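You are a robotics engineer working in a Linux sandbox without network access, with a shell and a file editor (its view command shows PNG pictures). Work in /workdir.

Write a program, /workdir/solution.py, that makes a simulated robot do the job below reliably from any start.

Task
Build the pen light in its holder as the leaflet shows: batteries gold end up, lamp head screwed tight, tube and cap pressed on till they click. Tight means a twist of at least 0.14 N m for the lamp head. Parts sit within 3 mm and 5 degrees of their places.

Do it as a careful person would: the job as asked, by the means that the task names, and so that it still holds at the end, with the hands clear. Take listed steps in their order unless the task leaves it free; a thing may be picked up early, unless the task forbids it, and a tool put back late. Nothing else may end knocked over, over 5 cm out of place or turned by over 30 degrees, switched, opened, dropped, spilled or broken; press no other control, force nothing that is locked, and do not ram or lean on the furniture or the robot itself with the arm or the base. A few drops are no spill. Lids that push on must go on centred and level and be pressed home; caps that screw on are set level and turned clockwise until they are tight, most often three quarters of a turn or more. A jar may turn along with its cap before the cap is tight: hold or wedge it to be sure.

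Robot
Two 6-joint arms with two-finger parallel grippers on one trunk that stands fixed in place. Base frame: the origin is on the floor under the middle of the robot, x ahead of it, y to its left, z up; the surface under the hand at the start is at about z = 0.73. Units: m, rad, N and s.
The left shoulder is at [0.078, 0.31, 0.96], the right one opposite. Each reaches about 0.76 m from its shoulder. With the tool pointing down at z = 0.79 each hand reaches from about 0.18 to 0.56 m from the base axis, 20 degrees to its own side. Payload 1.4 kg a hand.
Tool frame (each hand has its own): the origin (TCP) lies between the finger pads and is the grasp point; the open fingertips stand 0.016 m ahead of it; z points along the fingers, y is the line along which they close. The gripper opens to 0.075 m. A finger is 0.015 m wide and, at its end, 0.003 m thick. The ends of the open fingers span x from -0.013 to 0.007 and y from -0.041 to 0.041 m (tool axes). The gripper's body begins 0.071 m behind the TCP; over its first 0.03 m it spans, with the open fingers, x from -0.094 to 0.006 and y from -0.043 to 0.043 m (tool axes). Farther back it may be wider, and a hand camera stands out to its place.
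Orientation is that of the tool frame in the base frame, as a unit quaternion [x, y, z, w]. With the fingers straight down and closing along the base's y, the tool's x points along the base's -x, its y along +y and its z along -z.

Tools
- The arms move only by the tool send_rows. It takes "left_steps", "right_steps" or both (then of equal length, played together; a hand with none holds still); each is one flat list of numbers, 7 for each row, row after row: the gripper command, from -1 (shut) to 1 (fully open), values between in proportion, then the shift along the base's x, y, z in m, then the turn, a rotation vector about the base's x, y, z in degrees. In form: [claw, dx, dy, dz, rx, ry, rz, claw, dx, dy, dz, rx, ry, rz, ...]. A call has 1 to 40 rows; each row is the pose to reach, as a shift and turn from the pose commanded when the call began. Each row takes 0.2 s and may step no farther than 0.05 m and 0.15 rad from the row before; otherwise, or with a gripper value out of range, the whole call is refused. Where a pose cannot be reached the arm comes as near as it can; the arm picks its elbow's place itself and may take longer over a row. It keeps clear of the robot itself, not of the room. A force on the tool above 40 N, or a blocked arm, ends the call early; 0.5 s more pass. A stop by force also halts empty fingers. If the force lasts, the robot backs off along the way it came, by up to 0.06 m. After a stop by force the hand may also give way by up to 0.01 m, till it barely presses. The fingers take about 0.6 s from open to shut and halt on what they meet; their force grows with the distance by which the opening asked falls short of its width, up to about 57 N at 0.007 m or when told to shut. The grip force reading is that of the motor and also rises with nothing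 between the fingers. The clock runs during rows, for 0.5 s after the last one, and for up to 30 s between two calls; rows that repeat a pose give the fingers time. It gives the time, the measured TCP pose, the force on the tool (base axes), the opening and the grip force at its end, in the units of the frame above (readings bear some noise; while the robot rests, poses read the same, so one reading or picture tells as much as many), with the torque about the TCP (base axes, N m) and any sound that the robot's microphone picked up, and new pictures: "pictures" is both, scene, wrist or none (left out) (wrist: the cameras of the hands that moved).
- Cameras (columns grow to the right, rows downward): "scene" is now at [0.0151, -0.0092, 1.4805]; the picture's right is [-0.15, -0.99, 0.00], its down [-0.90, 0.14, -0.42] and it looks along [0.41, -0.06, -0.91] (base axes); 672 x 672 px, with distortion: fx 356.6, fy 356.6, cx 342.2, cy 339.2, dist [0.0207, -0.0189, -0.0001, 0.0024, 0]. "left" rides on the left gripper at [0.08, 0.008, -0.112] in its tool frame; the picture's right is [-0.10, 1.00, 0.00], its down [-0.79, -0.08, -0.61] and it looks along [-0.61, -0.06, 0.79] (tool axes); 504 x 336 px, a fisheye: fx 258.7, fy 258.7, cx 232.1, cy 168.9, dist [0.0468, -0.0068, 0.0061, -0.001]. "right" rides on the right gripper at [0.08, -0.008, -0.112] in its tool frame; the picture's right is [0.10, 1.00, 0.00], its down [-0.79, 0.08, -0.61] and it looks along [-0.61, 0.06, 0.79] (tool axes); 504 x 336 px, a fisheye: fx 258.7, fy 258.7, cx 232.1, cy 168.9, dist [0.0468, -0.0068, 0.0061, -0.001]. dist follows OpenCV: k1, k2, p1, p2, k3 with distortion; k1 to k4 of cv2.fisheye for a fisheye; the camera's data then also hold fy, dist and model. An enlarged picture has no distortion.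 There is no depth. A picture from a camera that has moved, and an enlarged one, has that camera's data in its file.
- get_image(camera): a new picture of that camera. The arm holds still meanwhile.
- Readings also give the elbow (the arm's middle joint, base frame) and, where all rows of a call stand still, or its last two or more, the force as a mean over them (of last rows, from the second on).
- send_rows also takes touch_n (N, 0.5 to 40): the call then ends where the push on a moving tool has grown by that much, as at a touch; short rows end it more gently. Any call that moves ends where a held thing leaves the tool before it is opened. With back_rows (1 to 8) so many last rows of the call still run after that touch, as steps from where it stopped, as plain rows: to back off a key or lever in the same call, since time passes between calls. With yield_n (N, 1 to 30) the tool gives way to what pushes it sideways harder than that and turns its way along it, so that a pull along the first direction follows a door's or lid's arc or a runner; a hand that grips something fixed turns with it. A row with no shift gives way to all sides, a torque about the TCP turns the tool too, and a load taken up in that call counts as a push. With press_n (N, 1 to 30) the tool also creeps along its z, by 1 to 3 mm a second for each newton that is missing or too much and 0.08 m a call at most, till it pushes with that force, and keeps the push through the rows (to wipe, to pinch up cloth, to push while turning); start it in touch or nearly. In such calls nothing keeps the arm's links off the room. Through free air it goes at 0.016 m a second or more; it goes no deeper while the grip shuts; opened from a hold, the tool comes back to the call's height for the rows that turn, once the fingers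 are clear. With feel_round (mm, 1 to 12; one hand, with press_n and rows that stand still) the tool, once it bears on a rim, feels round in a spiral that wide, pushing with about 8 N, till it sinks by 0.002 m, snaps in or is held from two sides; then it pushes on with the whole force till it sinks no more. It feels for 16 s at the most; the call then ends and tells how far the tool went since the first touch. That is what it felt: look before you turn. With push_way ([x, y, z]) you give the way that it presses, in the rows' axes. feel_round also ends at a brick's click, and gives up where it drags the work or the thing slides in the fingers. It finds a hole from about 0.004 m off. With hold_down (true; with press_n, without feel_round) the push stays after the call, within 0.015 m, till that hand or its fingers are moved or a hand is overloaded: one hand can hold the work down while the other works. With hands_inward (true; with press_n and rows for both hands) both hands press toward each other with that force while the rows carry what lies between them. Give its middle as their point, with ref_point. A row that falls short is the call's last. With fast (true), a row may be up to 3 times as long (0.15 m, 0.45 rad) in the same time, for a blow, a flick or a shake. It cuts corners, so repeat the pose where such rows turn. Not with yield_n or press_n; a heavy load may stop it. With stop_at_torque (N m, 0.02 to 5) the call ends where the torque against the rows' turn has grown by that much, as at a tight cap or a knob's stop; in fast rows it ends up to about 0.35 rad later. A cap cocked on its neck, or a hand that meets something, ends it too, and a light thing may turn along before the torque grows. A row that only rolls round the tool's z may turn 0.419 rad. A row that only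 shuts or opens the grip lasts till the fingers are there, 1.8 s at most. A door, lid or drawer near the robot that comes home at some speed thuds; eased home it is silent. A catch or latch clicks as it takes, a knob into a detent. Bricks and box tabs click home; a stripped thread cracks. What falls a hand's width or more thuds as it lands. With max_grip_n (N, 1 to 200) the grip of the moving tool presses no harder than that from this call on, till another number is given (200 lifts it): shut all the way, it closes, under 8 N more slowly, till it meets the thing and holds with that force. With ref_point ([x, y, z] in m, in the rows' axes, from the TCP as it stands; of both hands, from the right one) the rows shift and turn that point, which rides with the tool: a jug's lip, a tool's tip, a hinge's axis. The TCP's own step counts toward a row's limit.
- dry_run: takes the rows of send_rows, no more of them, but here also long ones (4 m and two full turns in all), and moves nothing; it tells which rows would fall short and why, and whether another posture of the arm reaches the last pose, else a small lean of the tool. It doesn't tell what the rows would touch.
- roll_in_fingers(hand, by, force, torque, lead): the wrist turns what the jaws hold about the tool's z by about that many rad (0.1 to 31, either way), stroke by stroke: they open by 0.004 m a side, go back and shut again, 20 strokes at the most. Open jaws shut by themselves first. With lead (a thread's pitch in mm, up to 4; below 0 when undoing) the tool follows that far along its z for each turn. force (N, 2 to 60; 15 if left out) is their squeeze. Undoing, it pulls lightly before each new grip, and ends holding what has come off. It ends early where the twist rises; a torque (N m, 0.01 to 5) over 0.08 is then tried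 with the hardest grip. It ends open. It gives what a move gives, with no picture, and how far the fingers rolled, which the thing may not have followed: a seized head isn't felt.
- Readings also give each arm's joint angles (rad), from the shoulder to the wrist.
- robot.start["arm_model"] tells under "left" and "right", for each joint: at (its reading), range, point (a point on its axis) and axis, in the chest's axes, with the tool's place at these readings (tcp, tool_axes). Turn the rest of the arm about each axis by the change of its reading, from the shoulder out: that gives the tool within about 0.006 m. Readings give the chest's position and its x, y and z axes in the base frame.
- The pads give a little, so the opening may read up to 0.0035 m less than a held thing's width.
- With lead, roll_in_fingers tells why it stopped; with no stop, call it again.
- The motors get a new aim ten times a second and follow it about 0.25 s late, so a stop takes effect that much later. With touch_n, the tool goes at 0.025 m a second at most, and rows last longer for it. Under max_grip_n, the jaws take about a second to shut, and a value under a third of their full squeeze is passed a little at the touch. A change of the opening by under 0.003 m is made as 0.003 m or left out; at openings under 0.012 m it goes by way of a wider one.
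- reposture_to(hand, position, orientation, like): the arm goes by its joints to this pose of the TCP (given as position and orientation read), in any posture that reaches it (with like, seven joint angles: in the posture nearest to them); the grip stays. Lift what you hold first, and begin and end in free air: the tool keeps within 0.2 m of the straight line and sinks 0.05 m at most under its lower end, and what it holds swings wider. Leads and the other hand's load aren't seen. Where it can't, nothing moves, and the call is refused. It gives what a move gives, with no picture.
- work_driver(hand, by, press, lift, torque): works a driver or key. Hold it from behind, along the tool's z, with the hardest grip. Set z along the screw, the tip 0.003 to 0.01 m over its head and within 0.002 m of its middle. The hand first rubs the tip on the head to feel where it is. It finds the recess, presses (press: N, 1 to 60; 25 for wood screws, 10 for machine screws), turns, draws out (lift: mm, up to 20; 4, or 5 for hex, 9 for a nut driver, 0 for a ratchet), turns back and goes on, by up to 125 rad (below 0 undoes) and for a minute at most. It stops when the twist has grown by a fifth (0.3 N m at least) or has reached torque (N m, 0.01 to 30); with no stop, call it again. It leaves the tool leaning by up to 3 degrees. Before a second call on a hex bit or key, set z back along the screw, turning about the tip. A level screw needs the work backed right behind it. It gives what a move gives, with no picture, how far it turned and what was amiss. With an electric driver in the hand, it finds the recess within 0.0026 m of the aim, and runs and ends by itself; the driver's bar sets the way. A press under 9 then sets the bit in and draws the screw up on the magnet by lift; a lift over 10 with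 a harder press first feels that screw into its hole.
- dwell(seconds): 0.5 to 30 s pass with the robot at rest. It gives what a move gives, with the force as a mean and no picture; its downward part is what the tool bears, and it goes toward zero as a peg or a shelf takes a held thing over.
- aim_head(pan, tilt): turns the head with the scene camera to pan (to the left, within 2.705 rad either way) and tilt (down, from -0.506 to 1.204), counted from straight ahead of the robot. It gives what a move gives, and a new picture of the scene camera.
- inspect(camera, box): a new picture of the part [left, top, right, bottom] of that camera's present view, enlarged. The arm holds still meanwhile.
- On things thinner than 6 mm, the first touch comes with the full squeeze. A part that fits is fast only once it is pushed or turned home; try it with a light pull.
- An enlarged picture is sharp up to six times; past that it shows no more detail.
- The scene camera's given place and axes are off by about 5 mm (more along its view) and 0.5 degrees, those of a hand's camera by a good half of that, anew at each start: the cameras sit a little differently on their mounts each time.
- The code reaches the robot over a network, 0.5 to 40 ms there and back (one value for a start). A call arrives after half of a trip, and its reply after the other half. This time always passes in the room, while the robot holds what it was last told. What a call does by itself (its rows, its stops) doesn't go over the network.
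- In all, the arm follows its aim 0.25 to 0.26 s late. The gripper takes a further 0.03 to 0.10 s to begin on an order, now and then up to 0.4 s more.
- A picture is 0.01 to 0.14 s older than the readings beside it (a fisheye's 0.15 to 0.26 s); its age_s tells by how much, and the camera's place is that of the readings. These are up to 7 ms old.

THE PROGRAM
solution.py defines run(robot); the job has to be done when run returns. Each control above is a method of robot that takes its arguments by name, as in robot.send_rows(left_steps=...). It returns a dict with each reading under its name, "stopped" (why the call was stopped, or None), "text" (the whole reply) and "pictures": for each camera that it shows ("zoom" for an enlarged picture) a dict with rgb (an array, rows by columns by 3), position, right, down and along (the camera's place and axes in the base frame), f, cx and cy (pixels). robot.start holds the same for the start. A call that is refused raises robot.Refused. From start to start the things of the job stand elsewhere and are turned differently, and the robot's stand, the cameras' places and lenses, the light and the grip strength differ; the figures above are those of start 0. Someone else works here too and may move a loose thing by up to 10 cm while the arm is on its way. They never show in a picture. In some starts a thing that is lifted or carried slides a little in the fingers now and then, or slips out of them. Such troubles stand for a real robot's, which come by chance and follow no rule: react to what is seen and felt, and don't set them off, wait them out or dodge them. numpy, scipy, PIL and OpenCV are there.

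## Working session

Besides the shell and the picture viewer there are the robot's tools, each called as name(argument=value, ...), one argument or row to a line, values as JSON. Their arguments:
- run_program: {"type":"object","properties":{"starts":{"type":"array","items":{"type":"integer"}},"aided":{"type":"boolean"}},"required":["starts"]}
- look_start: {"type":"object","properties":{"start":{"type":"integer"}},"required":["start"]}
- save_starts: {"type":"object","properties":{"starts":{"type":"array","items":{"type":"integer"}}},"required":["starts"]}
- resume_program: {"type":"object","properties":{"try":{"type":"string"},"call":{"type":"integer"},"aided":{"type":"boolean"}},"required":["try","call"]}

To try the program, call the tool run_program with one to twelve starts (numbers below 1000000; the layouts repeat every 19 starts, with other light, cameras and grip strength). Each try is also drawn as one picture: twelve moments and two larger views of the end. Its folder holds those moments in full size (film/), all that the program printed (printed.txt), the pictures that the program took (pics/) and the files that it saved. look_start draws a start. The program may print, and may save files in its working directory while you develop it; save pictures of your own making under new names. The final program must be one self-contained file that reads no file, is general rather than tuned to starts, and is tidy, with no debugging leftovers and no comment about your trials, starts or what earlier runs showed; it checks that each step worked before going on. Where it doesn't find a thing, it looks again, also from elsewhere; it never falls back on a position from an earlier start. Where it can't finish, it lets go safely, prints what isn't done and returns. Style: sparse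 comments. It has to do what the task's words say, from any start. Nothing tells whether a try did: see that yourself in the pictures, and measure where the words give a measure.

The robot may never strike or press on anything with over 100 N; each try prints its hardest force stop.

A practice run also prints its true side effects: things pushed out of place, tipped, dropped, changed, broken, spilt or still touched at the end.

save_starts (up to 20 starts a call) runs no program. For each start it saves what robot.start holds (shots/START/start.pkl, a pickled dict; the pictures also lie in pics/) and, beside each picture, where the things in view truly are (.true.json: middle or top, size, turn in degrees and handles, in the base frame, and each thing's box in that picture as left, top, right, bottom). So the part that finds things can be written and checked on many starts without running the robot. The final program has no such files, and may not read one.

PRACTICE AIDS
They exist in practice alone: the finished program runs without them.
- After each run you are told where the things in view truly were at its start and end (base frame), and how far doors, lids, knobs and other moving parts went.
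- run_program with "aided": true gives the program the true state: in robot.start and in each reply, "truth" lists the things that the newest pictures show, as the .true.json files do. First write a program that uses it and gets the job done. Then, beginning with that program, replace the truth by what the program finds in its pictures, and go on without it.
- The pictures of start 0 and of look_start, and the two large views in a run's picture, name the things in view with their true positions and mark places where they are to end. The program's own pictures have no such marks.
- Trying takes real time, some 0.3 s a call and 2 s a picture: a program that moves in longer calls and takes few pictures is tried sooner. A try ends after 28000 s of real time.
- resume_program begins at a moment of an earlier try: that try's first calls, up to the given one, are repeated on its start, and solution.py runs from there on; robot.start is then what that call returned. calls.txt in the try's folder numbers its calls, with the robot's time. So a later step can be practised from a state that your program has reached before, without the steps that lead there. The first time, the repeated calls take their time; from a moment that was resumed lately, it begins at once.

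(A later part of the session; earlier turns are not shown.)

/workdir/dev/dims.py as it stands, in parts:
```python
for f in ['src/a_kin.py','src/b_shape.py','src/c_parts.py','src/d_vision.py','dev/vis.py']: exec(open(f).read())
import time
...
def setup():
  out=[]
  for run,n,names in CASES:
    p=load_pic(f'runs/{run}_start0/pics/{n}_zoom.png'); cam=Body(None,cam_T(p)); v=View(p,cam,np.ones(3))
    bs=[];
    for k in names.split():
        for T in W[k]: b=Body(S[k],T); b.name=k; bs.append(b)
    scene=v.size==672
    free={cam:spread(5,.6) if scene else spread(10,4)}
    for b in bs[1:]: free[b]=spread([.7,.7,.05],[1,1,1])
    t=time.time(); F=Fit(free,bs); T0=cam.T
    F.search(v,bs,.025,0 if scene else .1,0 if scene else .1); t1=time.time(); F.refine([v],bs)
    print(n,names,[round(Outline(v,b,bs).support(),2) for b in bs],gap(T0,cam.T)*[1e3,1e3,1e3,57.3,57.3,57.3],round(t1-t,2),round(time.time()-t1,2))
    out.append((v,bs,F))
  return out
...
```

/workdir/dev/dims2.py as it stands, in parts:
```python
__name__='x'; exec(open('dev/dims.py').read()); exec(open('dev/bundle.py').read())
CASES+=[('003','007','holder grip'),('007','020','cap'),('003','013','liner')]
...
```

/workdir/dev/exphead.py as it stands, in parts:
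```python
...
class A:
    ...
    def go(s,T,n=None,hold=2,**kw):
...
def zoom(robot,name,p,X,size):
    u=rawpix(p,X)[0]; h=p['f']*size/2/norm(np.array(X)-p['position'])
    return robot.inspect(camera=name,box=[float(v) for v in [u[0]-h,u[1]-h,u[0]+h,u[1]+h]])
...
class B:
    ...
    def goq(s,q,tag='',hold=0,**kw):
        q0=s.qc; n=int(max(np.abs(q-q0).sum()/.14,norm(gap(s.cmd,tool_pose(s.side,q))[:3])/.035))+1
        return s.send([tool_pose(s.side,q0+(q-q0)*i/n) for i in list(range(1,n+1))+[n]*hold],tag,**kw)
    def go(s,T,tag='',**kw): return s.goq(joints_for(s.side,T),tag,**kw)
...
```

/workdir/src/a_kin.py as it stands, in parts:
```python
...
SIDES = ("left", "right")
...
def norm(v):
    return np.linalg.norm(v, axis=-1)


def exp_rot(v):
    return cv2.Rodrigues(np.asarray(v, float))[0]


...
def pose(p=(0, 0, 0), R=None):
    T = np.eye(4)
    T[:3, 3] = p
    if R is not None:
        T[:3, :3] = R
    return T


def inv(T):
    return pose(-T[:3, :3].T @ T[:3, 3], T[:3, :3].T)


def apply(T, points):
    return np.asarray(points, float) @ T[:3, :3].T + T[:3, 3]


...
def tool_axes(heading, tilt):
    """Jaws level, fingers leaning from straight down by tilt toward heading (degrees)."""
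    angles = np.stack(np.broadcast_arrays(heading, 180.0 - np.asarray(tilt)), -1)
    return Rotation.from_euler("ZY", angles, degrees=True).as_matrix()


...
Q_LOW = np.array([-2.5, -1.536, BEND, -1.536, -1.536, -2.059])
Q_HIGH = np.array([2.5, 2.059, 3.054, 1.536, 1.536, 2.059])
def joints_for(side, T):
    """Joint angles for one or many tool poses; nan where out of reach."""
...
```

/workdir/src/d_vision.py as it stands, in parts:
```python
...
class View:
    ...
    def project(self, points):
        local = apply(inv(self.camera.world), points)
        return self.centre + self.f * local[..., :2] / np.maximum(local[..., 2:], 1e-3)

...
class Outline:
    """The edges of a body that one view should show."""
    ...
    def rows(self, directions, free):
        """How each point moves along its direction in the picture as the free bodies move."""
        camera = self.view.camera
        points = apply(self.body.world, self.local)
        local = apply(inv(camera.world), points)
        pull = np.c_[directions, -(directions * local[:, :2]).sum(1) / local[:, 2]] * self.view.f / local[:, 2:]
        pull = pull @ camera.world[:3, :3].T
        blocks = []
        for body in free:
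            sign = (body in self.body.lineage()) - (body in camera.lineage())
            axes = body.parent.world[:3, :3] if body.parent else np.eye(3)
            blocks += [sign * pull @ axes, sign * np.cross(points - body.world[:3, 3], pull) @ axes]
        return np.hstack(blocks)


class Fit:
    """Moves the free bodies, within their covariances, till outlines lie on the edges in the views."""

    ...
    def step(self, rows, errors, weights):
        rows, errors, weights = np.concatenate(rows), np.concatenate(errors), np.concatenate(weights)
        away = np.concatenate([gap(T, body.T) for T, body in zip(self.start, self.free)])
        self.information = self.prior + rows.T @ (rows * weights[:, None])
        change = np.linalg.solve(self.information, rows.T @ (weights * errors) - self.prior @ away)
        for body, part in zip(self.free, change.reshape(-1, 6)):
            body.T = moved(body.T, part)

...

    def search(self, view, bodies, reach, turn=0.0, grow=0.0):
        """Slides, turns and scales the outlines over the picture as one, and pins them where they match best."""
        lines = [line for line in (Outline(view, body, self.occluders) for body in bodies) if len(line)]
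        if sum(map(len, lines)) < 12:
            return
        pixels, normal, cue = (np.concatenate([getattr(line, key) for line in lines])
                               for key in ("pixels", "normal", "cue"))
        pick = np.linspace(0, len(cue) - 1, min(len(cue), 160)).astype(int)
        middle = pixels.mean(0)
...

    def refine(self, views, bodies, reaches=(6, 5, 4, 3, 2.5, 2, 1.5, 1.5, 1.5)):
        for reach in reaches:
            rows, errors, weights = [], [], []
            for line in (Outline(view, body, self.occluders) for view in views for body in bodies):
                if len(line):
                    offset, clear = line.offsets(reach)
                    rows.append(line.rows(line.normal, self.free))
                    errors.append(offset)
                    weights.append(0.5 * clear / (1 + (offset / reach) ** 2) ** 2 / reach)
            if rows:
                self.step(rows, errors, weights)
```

View /workdir/tmp/a.png

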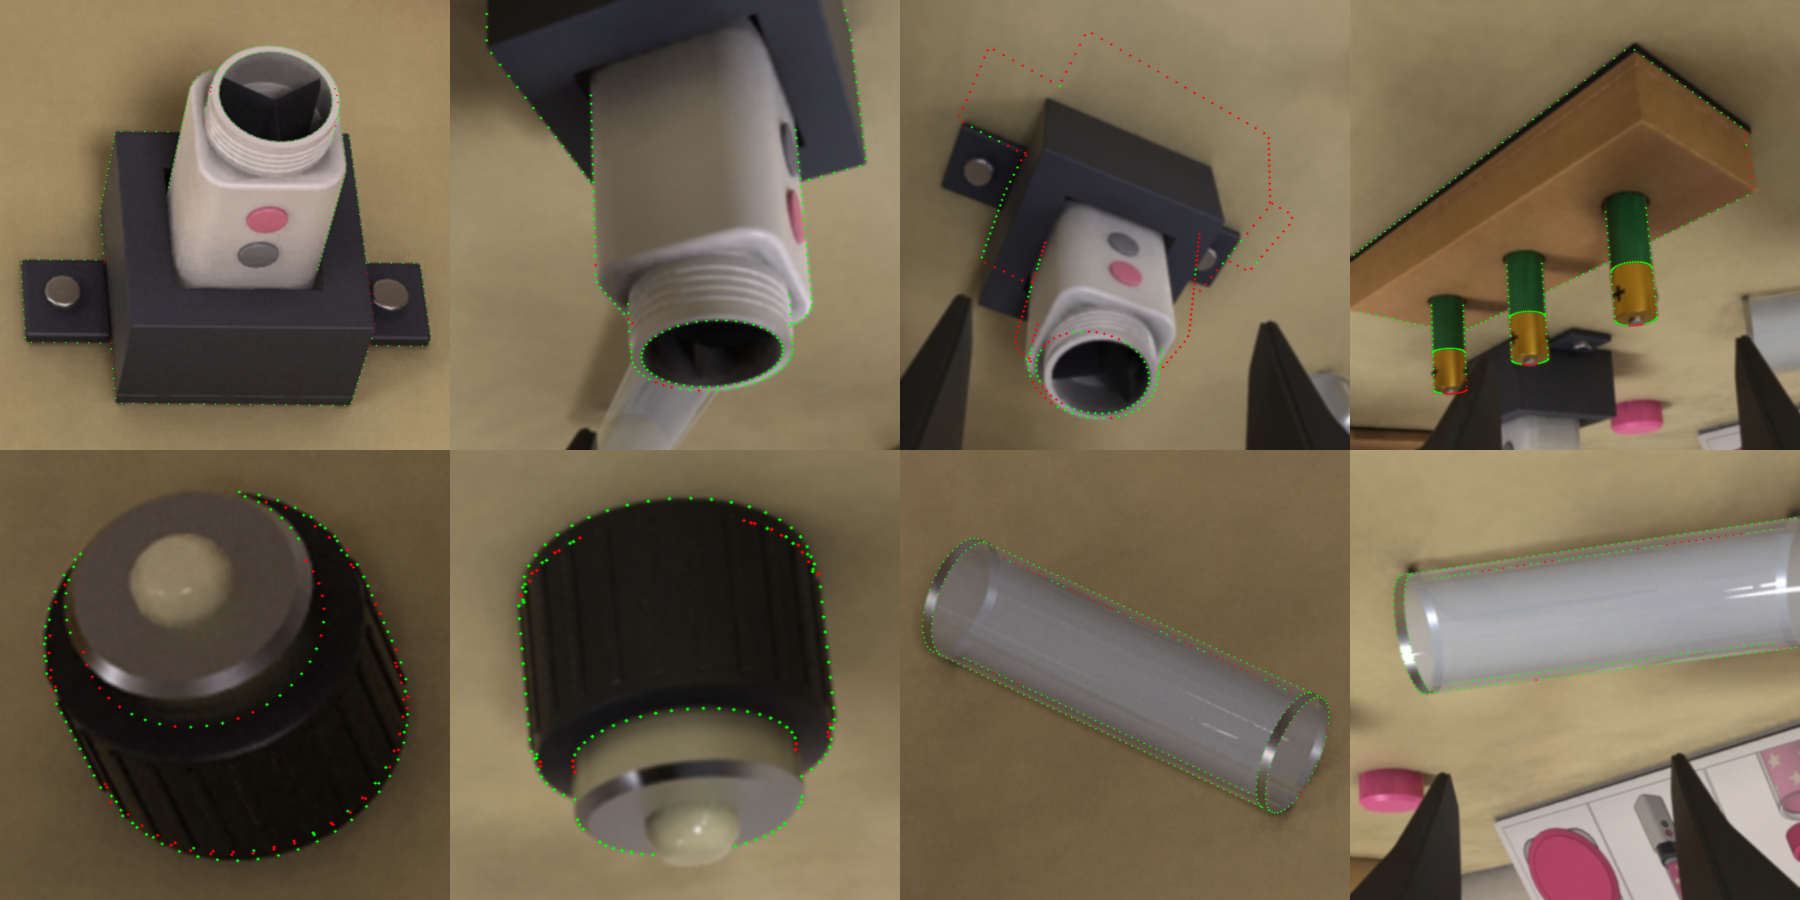

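```bash
cd /workdir; python3 - <<'EOF'
s=open('src/d_vision.py').read()
a=s.index('    def search('); b=s.index('    def refine(')
s=s[:a]+'''    def search(self, view, bodies):
        """Tries the warps and shifts of the outlines that the uncertainty allows, and pins them at the best."""
        lines = [line for line in (Outline(view, body, self.occluders) for body in bodies) if len(line)]
        if sum(map(len, lines)) < 12:
            return
        pixels, normal, cue = (np.concatenate([getattr(line, key) for line in lines])
                               for key in ("pixels", "normal", "cue"))
        flow = np.concatenate([line.flow(self.free) for line in lines])
        flow = flow @ np.linalg.cholesky(np.linalg.inv(self.information))
        drift = flow.mean(0)
        _, sizes, modes = np.linalg.svd(np.einsum("na,nak->nk", normal, flow - drift), full_matrices=False)
        sizes, modes = sizes[:4] / np.sqrt(len(cue)) + 1e-9, modes[:4]
        for pitch in 2.5 * 1.2 ** np.arange(20):
            ticks = [np.arange(-int(2.8 * size / pitch), int(2.8 * size / pitch) + 1) * pitch / size for size in sizes]
            if np.prod([len(t) for t in ticks]) < 700:
                break
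        grid = np.stack(np.meshgrid(*ticks), -1).reshape(-1, len(ticks))
        used = modes[[len(t) > 1 for t in ticks]]
        scatter = drift @ drift.T - drift @ used.T @ used @ drift.T + 9 * np.eye(2)
        half = np.minimum(1.8 * np.sqrt(np.diag(scatter)), 110).astype(int)
        shifts = 2.0 * np.stack(np.meshgrid(*(np.arange(-h, h + 1) for h in half)), -1)
        unlikely = 0.004 * ((shifts @ np.linalg.inv(scatter)) * shifts).sum(-1)
        pick = np.linspace(0, len(cue) - 1, min(len(cue), 150)).astype(int)
        sectors = np.round(np.arctan2(normal[pick, 1], normal[pick, 0]) * 12 / np.pi).astype(int) % 24
        maps = [view.response(c, s) for c, s in zip(cue[pick], sectors)]
        (high, wide), size, best = unlikely.shape, len(maps[0]), (-np.inf,)
        for amounts in grid[norm(grid) < 3.3]:
            warp = flow @ (amounts @ modes)
            corners = np.round((pixels + warp)[pick] / 2).astype(int) - half
            total = np.zeros(unlikely.shape, np.float32)
            for (x, y), response in zip(corners.tolist(), maps):
                x0, y0, x1, y1 = max(x, 0), max(y, 0), min(x + wide, size), min(y + high, size)
                if x1 > x0 and y1 > y0:
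                    total[y0 - y:y1 - y, x0 - x:x1 - x] += response[y0:y1, x0:x1]
            total = total / len(pick) - unlikely - 0.004 * amounts @ amounts
            if total.max() > best[0]:
                best = total.max(), pixels + warp + shifts.reshape(-1, 2)[total.argmax()]
        self.pins += zip(lines, np.split(best[1], np.cumsum([len(line) for line in lines])))
        for _ in range(3):
            rows = [line.flow(self.free).reshape(2 * len(line), -1) for line, _ in self.pins]
            errors = [(goal - line.view.project(apply(line.body.world, line.local))).ravel()
                      for line, goal in self.pins]
            self.step(rows, errors, [np.full(len(e), 0.003) for e in errors])

'''+s[b:]
s=s.replace('''        return np.hstack(blocks)
''','''        return np.hstack(blocks)

    def flow(self, free):
        return np.stack([self.rows(np.tile(axis, (len(self), 1)), free) for axis in np.eye(2)], 1)
''')
open('src/d_vision.py','w').write(s)
s=open('dev/dims.py').read()
s=s.replace("F.search(v,bs,.025,0 if scene else .1,0 if scene else .1)","F.search(v,bs)")
open('dev/dims.py','w').write(s)
s=open('src/c_parts.py').read()
s+='''DIMS.update(hw=30,hh=36,tw=11.7,tl=52,th=4,gw=18,gr=7.5,gs=-12,nt=15.55,nr=15.3,ni=13.5,br=5.15,bg=31,bh=43.6,lr=18.9,lq=19.4,lh=23.3,sr=14.5,sh=31.8,ur=17,ub=3,ui=14.9,nlr=14.1,nli=12.8,cr=19.8,cs=16.1,ct=17,ch=19)
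'''
open('src/c_parts.py','w').write(s)
EOF
python3 dev/dims.py
cat > dev/exp5.py <<'EOF'
GRIP={0:(.535,-.15),1:(.535,0),2:(.535,0),8:(.535,-.05)}
def run(robot):
    arms={s:B(robot,s) for s in SIDES}
    sc=robot.aim_head(pan=0,tilt=0.95)['pictures']['scene']
    park=lambda s: pose([.25,.48 if s=='left' else -.48,1.0],tool_axes(45 if s=='left' else -45,20))
    for s in SIDES: arms[s].go(park(s))
    r=robot.inspect(camera='scene',box=[170,190,510,530])
    peg=[t for t in r['truth']+robot.start['truth'] if t['name']=='blue liner'][0]['centre']; g=np.array([peg[0]+.045,peg[1]+.23,.821])
    zoom(robot,'scene',sc,g-[0,0,.04],.16)
    rng=np.random.default_rng(1); out=[]
    for s in SIDES:
        A=arms[s]; n=0
        while n<14:
            h=rng.uniform(-100,100);t=rng.uniform(5,65); R=tool_axes(h,t)@exp_rot([0,0,rng.normal()*.2])
            T=pose(g+[0,0,.04]-R[:,2]*rng.uniform(0.02,.12),R); q=joints_for(s,T)
            if not ((q>Q_LOW+[0,.1,.3,.15,.15,.15])&(q<Q_HIGH-.15)).all() or apply(T,[.08,0,-.112])[2]<.875: continue
            q2=q-[0,.15,0,0,0,0]; n+=1
            A.claw=[1,.4,-.2,-.7][n%4]
            A.goq(q2); r=A.goq(q)
            p=robot.inspect(camera=s,box=[92,0,372,280])['pictures']['zoom']
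            out.append((s,g,A.cmd,r,p)); A.goq(q2)
        A.go(park(s))
    pickle.dump(out,open('log.pkl','wb'))
EOF
cat src/a_kin.py dev/exphead.py dev/exp5.py > solution.py
```

```text
021 holder grip [0.91, 0.96] [-1.07  0.08 -2.52 -0.13  0.16  0.5 ] 0.12 0.02
025 holder grip [1.0, 0.96] [ -4.68 -16.08   0.98   0.68   7.81  -1.11] 0.41 0.03
031 holder grip [0.91, 0.99] [ -5.22 -14.02  16.43  -0.68   7.41  -1.19] 0.39 0.03
008 block battery [0.97, 0.92, 0.91, 0.92] [-0.41  0.59 -2.87  0.    0.22  0.34] 0.08 0.04
032 block battery [0.75, 0.92, 0.92, 0.77] [-4.27 -1.17 -1.88  0.77 -1.87 -0.01] 0.39 0.04
009 head [0.64] [-0.28  1.3  -3.35  0.05  0.28  0.14] 0.06 0.01
038 head [0.86] [-0.9  -0.09 -4.77 -0.49 -2.4  -0.  ] 0.14 0.01
010 tube [0.87] [ 2.13  2.99 -2.35  0.11  0.41  0.07] 0.09 0.02
044 tube [0.91] [ 3.74  1.27 -0.72  1.02 -0.44 -1.93] 0.41 0.02
011 cap [1.0] [ 1.03  0.99 -2.08  0.18  0.27  0.22] 0.02 0.01
037 cap [1.0] [-10.18  -6.47   3.14   0.84   7.66  -1.67] 0.09 0.01
026 liner [0.94] [ 1.48  0.96 -2.59 -0.06  0.19  0.15] 0.05 0.02
043 liner [0.89] [-0.34 -8.87 -1.68  0.92  7.69 -0.76] 0.52 0.01
```

run_program(
  starts=[0,1,2,8],
  aided=true,
)

```text
start 0: the program crashed; ended at 8 s after 6 calls; force stops 0; side effects: none; picture: runs/012_start0/film.png
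truly, at the start (base frame, m): slim battery middle [0.447, 0.026, 0.757], turned -97.0 degrees; slim battery middle [0.443, -0.014, 0.757], turned -97.0 degrees; slim battery middle [0.438, -0.054, 0.757], turned -97.0 degrees; pink liner middle [0.33, -0.195, 0.78], turned -147.0 degrees; lamp head middle [0.513, 0.167, 0.748], turned -172.0 degrees; clear tube middle [0.607, 0.007, 0.747], turned 142.0 degrees; end cap middle [0.674, -0.224, 0.739], turned -150.0 degrees; battery block middle [0.443, -0.014, 0.739], turned -97.0 degrees; pen light grip middle [0.535, -0.15, 0.777], turned -90.0 degrees; blue liner middle [0.49, -0.38, 0.79], turned -90.0 degrees; small parcel middle [0.555, 0.32, 0.76], turned -6.0 degrees; peg block middle [0.535, -0.38, 0.744], turned -90.0 degrees
truly, at the end (base frame, m): slim battery middle [0.447, 0.026, 0.757], turned -97.0 degrees; slim battery middle [0.443, -0.014, 0.757], turned -97.0 degrees; slim battery middle [0.438, -0.054, 0.757], turned -97.0 degrees; pink liner middle [0.33, -0.195, 0.78], turned -147.0 degrees; lamp head middle [0.513, 0.167, 0.748], turned -172.0 degrees; clear tube middle [0.607, 0.007, 0.747], turned 142.0 degrees; end cap middle [0.674, -0.224, 0.739], turned -150.0 degrees; blue liner middle [0.49, -0.38, 0.79], turned -90.0 degrees; peg block middle [0.535, -0.38, 0.744], turned -90.0 degrees; small parcel middle [0.555, 0.32, 0.76], turned -6.0 degrees; small parcel middle [0.575, -0.63, 0.76], turned 7.0 degrees
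Traceback (most recent call last):
  File "solution.py", line 178, in run
    A.goq(q2); r=A.goq(q)
    ~~~~~^^^^
  File "solution.py", line 156, in goq
    return s.send([tool_pose(s.side,q0+(q-q0)*i/n) for i in list(range(1,n+1))+[n]*hold],tag,**kw)
           ~~~~~~^^^^^^^^^^^^^^^^^^^^^^^^^^^^^^^^^^^^^^^^^^^^^^^^^^^^^^^^^^^^^^^^^^^^^^^^^^^^^^^^^
  File "solution.py", line 151, in send
    s.r=r=s.robot.send_rows(**{s.side+'_steps':[float(x) for x in rows]},**kw); s.cmd=Ts[-1]
          ~~~~~~~~~~~~~~~~~^^^^^^^^^^^^^^^^^^^^^^^^^^^^^^^^^^^^^^^^^^^^^^^^^^^
Refused: steps must be a list of 7 to 280 entries

start 1: the program crashed; ended at 52 s after 30 calls; force stops 0; side effects: none; picture: runs/012_start1/film.png
truly, at the start (base frame, m): slim battery middle [0.383, 0.116, 0.757], turned -73.0 degrees; slim battery middle [0.394, 0.077, 0.757], turned -73.0 degrees; slim battery middle [0.406, 0.039, 0.757], turned -73.0 degrees; pink liner middle [0.563, -0.323, 0.78], turned 175.0 degrees; lamp head middle [0.523, 0.13, 0.748], turned -32.0 degrees; clear tube middle [0.548, -0.12, 0.747], turned -70.0 degrees; end cap middle [0.399, -0.115, 0.739], turned -66.0 degrees; battery block middle [0.394, 0.077, 0.739], turned -73.0 degrees; blue liner middle [0.49, -0.23, 0.79], turned -90.0 degrees; small parcel middle [0.575, -0.48, 0.76], turned 7.0 degrees; pen light grip middle [0.535, 0.0, 0.777], turned -90.0 degrees; peg block middle [0.535, -0.23, 0.744], turned -90.0 degrees
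truly, at the end (base frame, m): slim battery middle [0.383, 0.116, 0.757], turned -73.0 degrees; slim battery middle [0.394, 0.077, 0.757], turned -73.0 degrees; slim battery middle [0.406, 0.039, 0.757], turned -73.0 degrees; pink liner middle [0.563, -0.323, 0.78], turned 175.0 degrees; lamp head middle [0.523, 0.13, 0.748], turned -32.0 degrees; clear tube middle [0.548, -0.12, 0.747], turned -70.0 degrees; end cap middle [0.399, -0.115, 0.739], turned -66.0 degrees; pen light grip middle [0.535, 0.0, 0.777], turned -90.0 degrees; blue liner middle [0.49, -0.23, 0.79], turned -90.0 degrees; battery block middle [0.394, 0.077, 0.739], turned -73.0 degrees; peg block middle [0.535, -0.23, 0.744], turned -90.0 degrees; leaflet middle [0.774, 0.053, 0.863], turned -97.0 degrees; small parcel middle [0.575, -0.48, 0.76], turned 7.0 degrees
Traceback (most recent call last):
  File "solution.py", line 178, in run
    A.goq(q2); r=A.goq(q)
    ~~~~~^^^^
  File "solution.py", line 156, in goq
    return s.send([tool_pose(s.side,q0+(q-q0)*i/n) for i in list(range(1,n+1))+[n]*hold],tag,**kw)
           ~~~~~~^^^^^^^^^^^^^^^^^^^^^^^^^^^^^^^^^^^^^^^^^^^^^^^^^^^^^^^^^^^^^^^^^^^^^^^^^^^^^^^^^
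  File "solution.py", line 151, in send
    s.r=r=s.robot.send_rows(**{s.side+'_steps':[float(x) for x in rows]},**kw); s.cmd=Ts[-1]
          ~~~~~~~~~~~~~~~~~^^^^^^^^^^^^^^^^^^^^^^^^^^^^^^^^^^^^^^^^^^^^^^^^^^^
Refused: steps must be a list of 7 to 280 entries

start 2: the program crashed; ended at 53 s after 30 calls; force stops 0; side effects: none; picture: runs/012_start2/film.png
truly, at the start (base frame, m): slim battery middle [0.459, 0.2, 0.757], turned -81.0 degrees; slim battery middle [0.466, 0.16, 0.757], turned -81.0 degrees; slim battery middle [0.472, 0.121, 0.757], turned -81.0 degrees; pink liner middle [0.642, -0.197, 0.78], turned 102.0 degrees; lamp head middle [0.639, 0.11, 0.748], turned 146.0 degrees; clear tube middle [0.551, 0.131, 0.747], turned 11.0 degrees; end cap middle [0.363, 0.077, 0.739], turned 20.0 degrees; battery block middle [0.466, 0.16, 0.739], turned -81.0 degrees; blue liner middle [0.49, -0.23, 0.79], turned -90.0 degrees; pen light grip middle [0.535, 0.0, 0.777], turned -90.0 degrees; small parcel middle [0.575, -0.48, 0.76], turned 7.0 degrees; peg block middle [0.535, -0.23, 0.744], turned -90.0 degrees; small parcel middle [0.555, 0.47, 0.76], turned -6.0 degrees
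truly, at the end (base frame, m): slim battery middle [0.459, 0.2, 0.757], turned -81.0 degrees; slim battery middle [0.466, 0.16, 0.757], turned -81.0 degrees; slim battery middle [0.472, 0.121, 0.757], turned -81.0 degrees; pink liner middle [0.642, -0.197, 0.78], turned 102.0 degrees; lamp head middle [0.639, 0.11, 0.748], turned 146.0 degrees; clear tube middle [0.551, 0.131, 0.747], turned 11.0 degrees; end cap middle [0.363, 0.077, 0.739], turned 20.0 degrees; pen light grip middle [0.535, 0.0, 0.777], turned -90.0 degrees; blue liner middle [0.49, -0.23, 0.79], turned -90.0 degrees; battery block middle [0.466, 0.16, 0.739], turned -81.0 degrees; peg block middle [0.535, -0.23, 0.744], turned -90.0 degrees; leaflet middle [0.81, 0.068, 0.863], turned -97.0 degrees; small parcel middle [0.575, -0.48, 0.76], turned 7.0 degrees
Traceback (most recent call last):
  File "solution.py", line 178, in run
    A.goq(q2); r=A.goq(q)
    ~~~~~^^^^
  File "solution.py", line 156, in goq
    return s.send([tool_pose(s.side,q0+(q-q0)*i/n) for i in list(range(1,n+1))+[n]*hold],tag,**kw)
           ~~~~~~^^^^^^^^^^^^^^^^^^^^^^^^^^^^^^^^^^^^^^^^^^^^^^^^^^^^^^^^^^^^^^^^^^^^^^^^^^^^^^^^^
  File "solution.py", line 151, in send
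    s.r=r=s.robot.send_rows(**{s.side+'_steps':[float(x) for x in rows]},**kw); s.cmd=Ts[-1]
          ~~~~~~~~~~~~~~~~~^^^^^^^^^^^^^^^^^^^^^^^^^^^^^^^^^^^^^^^^^^^^^^^^^^^
Refused: steps must be a list of 7 to 280 entries

start 8: the program ran to its end; ended at 218 s after 119 calls; force stops 0; side effects: none; picture: runs/012_start8/film.png
truly, at the start (base frame, m): slim battery middle [0.399, 0.156, 0.757], turned -52.0 degrees; slim battery middle [0.423, 0.125, 0.757], turned -52.0 degrees; slim battery middle [0.448, 0.093, 0.757], turned -52.0 degrees; pink liner middle [0.685, -0.092, 0.78], turned 57.0 degrees; lamp head middle [0.623, -0.203, 0.748], turned 30.0 degrees; clear tube middle [0.483, -0.172, 0.747], turned 175.0 degrees; end cap middle [0.413, -0.019, 0.739], turned 171.0 degrees; battery block middle [0.423, 0.125, 0.739], turned -52.0 degrees; blue liner middle [0.49, -0.28, 0.79], turned -90.0 degrees; pen light grip middle [0.535, -0.05, 0.777], turned -90.0 degrees; peg block middle [0.535, -0.28, 0.744], turned -90.0 degrees; small parcel middle [0.555, 0.42, 0.76], turned -6.0 degrees
truly, at the end (base frame, m): slim battery middle [0.399, 0.156, 0.757], turned -52.0 degrees; slim battery middle [0.423, 0.125, 0.757], turned -52.0 degrees; slim battery middle [0.448, 0.093, 0.757], turned -52.0 degrees; pink liner middle [0.685, -0.092, 0.78], turned 57.0 degrees; lamp head middle [0.623, -0.203, 0.748], turned 30.0 degrees; clear tube middle [0.483, -0.172, 0.747], turned 175.0 degrees; end cap middle [0.413, -0.019, 0.739], turned 171.0 degrees; blue liner middle [0.49, -0.28, 0.79], turned -90.0 degrees; small parcel middle [0.555, 0.42, 0.76], turned -6.0 degrees; small parcel middle [0.575, -0.53, 0.76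], turned 7.0 degrees; peg block middle [0.535, -0.28, 0.744], turned -90.0 degrees
```

```bash
cd /workdir && ls . src dev runs | head -100 && cat src/a_kin.py
```

```text
.:
dev
pics
runs
shots
solution.py
src
start0
tmp

dev:
an1.py
an3.py
bundle.py
dims.py
dims2.py
exp1.py
exp2.py
exp3.py
exp4.py
exp5.py
exphead.py
kin.py
kin0.py
layouts.json
mock.py
mont.py
st.py
vis.py

runs:
002_start0
003_start0
006_start0
007_start0
008_start1
008_start2
008_start3
008_start4
009_start1
009_start2
009_start3
010_start1
010_start2
011_start0
012_start0
012_start1
012_start2
012_start8

src:
a_kin.py
b_shape.py
c_parts.py
d_vision.py
import cv2
import numpy as np
from scipy import ndimage
from scipy.spatial import ConvexHull
from scipy.spatial.transform import Rotation

UP = np.array([0.0, 0.0, 1.0])
TABLE = 0.73
SIDES = ("left", "right")


# ---------------------------------------------------------------- geometry

def unit(v):
    return v / np.maximum(np.linalg.norm(v, axis=-1, keepdims=True), 1e-12)


def norm(v):
    return np.linalg.norm(v, axis=-1)


def exp_rot(v):
    return cv2.Rodrigues(np.asarray(v, float))[0]


def log_rot(R):
    return Rotation.from_matrix(R).as_rotvec()


def pose(p=(0, 0, 0), R=None):
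    T = np.eye(4)
    T[:3, 3] = p
    if R is not None:
        T[:3, :3] = R
    return T


def inv(T):
    return pose(-T[:3, :3].T @ T[:3, 3], T[:3, :3].T)


def apply(T, points):
    return np.asarray(points, float) @ T[:3, :3].T + T[:3, 3]


def moved(T, step):
    """T shifted by step[:3] and turned about its own origin by step[3:], in outer axes."""
    turn = exp_rot(step[3:]) if len(step) == 6 else np.eye(3)
    return pose(T[:3, 3] + step[:3], turn @ T[:3, :3])


def gap(T, goal):
    return np.r_[goal[:3, 3] - T[:3, 3], log_rot(goal[:3, :3] @ T[:3, :3].T)]


def tool_axes(heading, tilt):
    """Jaws level, fingers leaning from straight down by tilt toward heading (degrees)."""
    angles = np.stack(np.broadcast_arrays(heading, 180.0 - np.asarray(tilt)), -1)
    return Rotation.from_euler("ZY", angles, degrees=True).as_matrix()


# ---------------------------------------------------------------- arm model

SHOULDER = {"left": np.array([0.06, 0.3, 0.96]), "right": np.array([0.06, -0.3, 0.96])}
UPPER_ARM, FOREARM, BEND = 0.264, np.hypot(0.245, 0.06), np.arctan2(0.06, 0.245)
WRIST_TO_TCP = np.array([0.044, 0.0, 0.1663])
Q_LOW = np.array([-2.5, -1.536, BEND, -1.536, -1.536, -2.059])
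Q_HIGH = np.array([2.5, 2.059, 3.054, 1.536, 1.536, 2.059])


def joints_for(side, T):
    """Joint angles for one or many tool poses; nan where out of reach."""
    x, z = T[..., :3, 0], T[..., :3, 2]
    wrist = T[..., :3, 3] - T[..., :3, :3] @ WRIST_TO_TCP - SHOULDER[side]
    out = unit(wrist * [1, 1, 0])
    pitch = np.arctan2((z * out).sum(-1), z[..., 2]) % (2 * np.pi)
    sin, cos = np.sin(pitch)[..., None], np.cos(pitch)[..., None]
    link, across = out * sin + UP * cos, out * cos - UP * sin
    reach = wrist - 0.074 * link - 0.02 * out
    c = ((reach ** 2).sum(-1) - UPPER_ARM ** 2 - FOREARM ** 2) / (2 * UPPER_ARM * FOREARM)
    elbow = np.arccos(np.where(np.abs(c) <= 1, c, np.nan))
    lift = np.arctan2((reach * out).sum(-1), reach[..., 2])
    lift = lift - np.arctan2(FOREARM * np.sin(elbow), UPPER_ARM + FOREARM * c)
    swing = np.arcsin(np.clip((z * np.cross(UP, out)).sum(-1), -1, 1))
    roll = np.arctan2((x * np.cross(z, across)).sum(-1), (x * across).sum(-1))
    yaw = np.arctan2(out[..., 1], out[..., 0])
    return np.stack([yaw, lift, elbow + BEND, pitch - lift - elbow - BEND, swing, roll], -1)


def chain(side, q):
    """The tool pose, a point on each joint axis, and those axes."""
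    out = np.array([np.cos(q[0]), np.sin(q[0]), 0.0])
    level = np.array([-out[1], out[0], 0.0])

    def lean(angle):
        return out * np.sin(angle) + UP * np.cos(angle)

    pitch = q[1] + q[2] + q[3]
    links = [SHOULDER[side], 0.02 * out, UPPER_ARM * lean(q[1]),
             FOREARM * lean(q[1] + q[2] - BEND), 0.074 * lean(pitch), np.zeros(3)]
    points = np.cumsum(links, 0)
    across = lean(pitch + np.pi / 2)
    z = lean(pitch) * np.cos(q[4]) + level * np.sin(q[4])
    x = across * np.cos(q[5]) + np.cross(z, across) * np.sin(q[5])
    R = np.stack([x, np.cross(z, x), z], 1)
    return pose(points[5] + R @ WRIST_TO_TCP, R), points, np.array([UP, level, level, level, -across, z])


def tool_pose(side, q):
    return chain(side, q)[0]


def jacobian(side, q):
    T, points, axes = chain(side, q)
    return np.r_[np.cross(axes, T[:3, 3] - points).T, axes.T]
```

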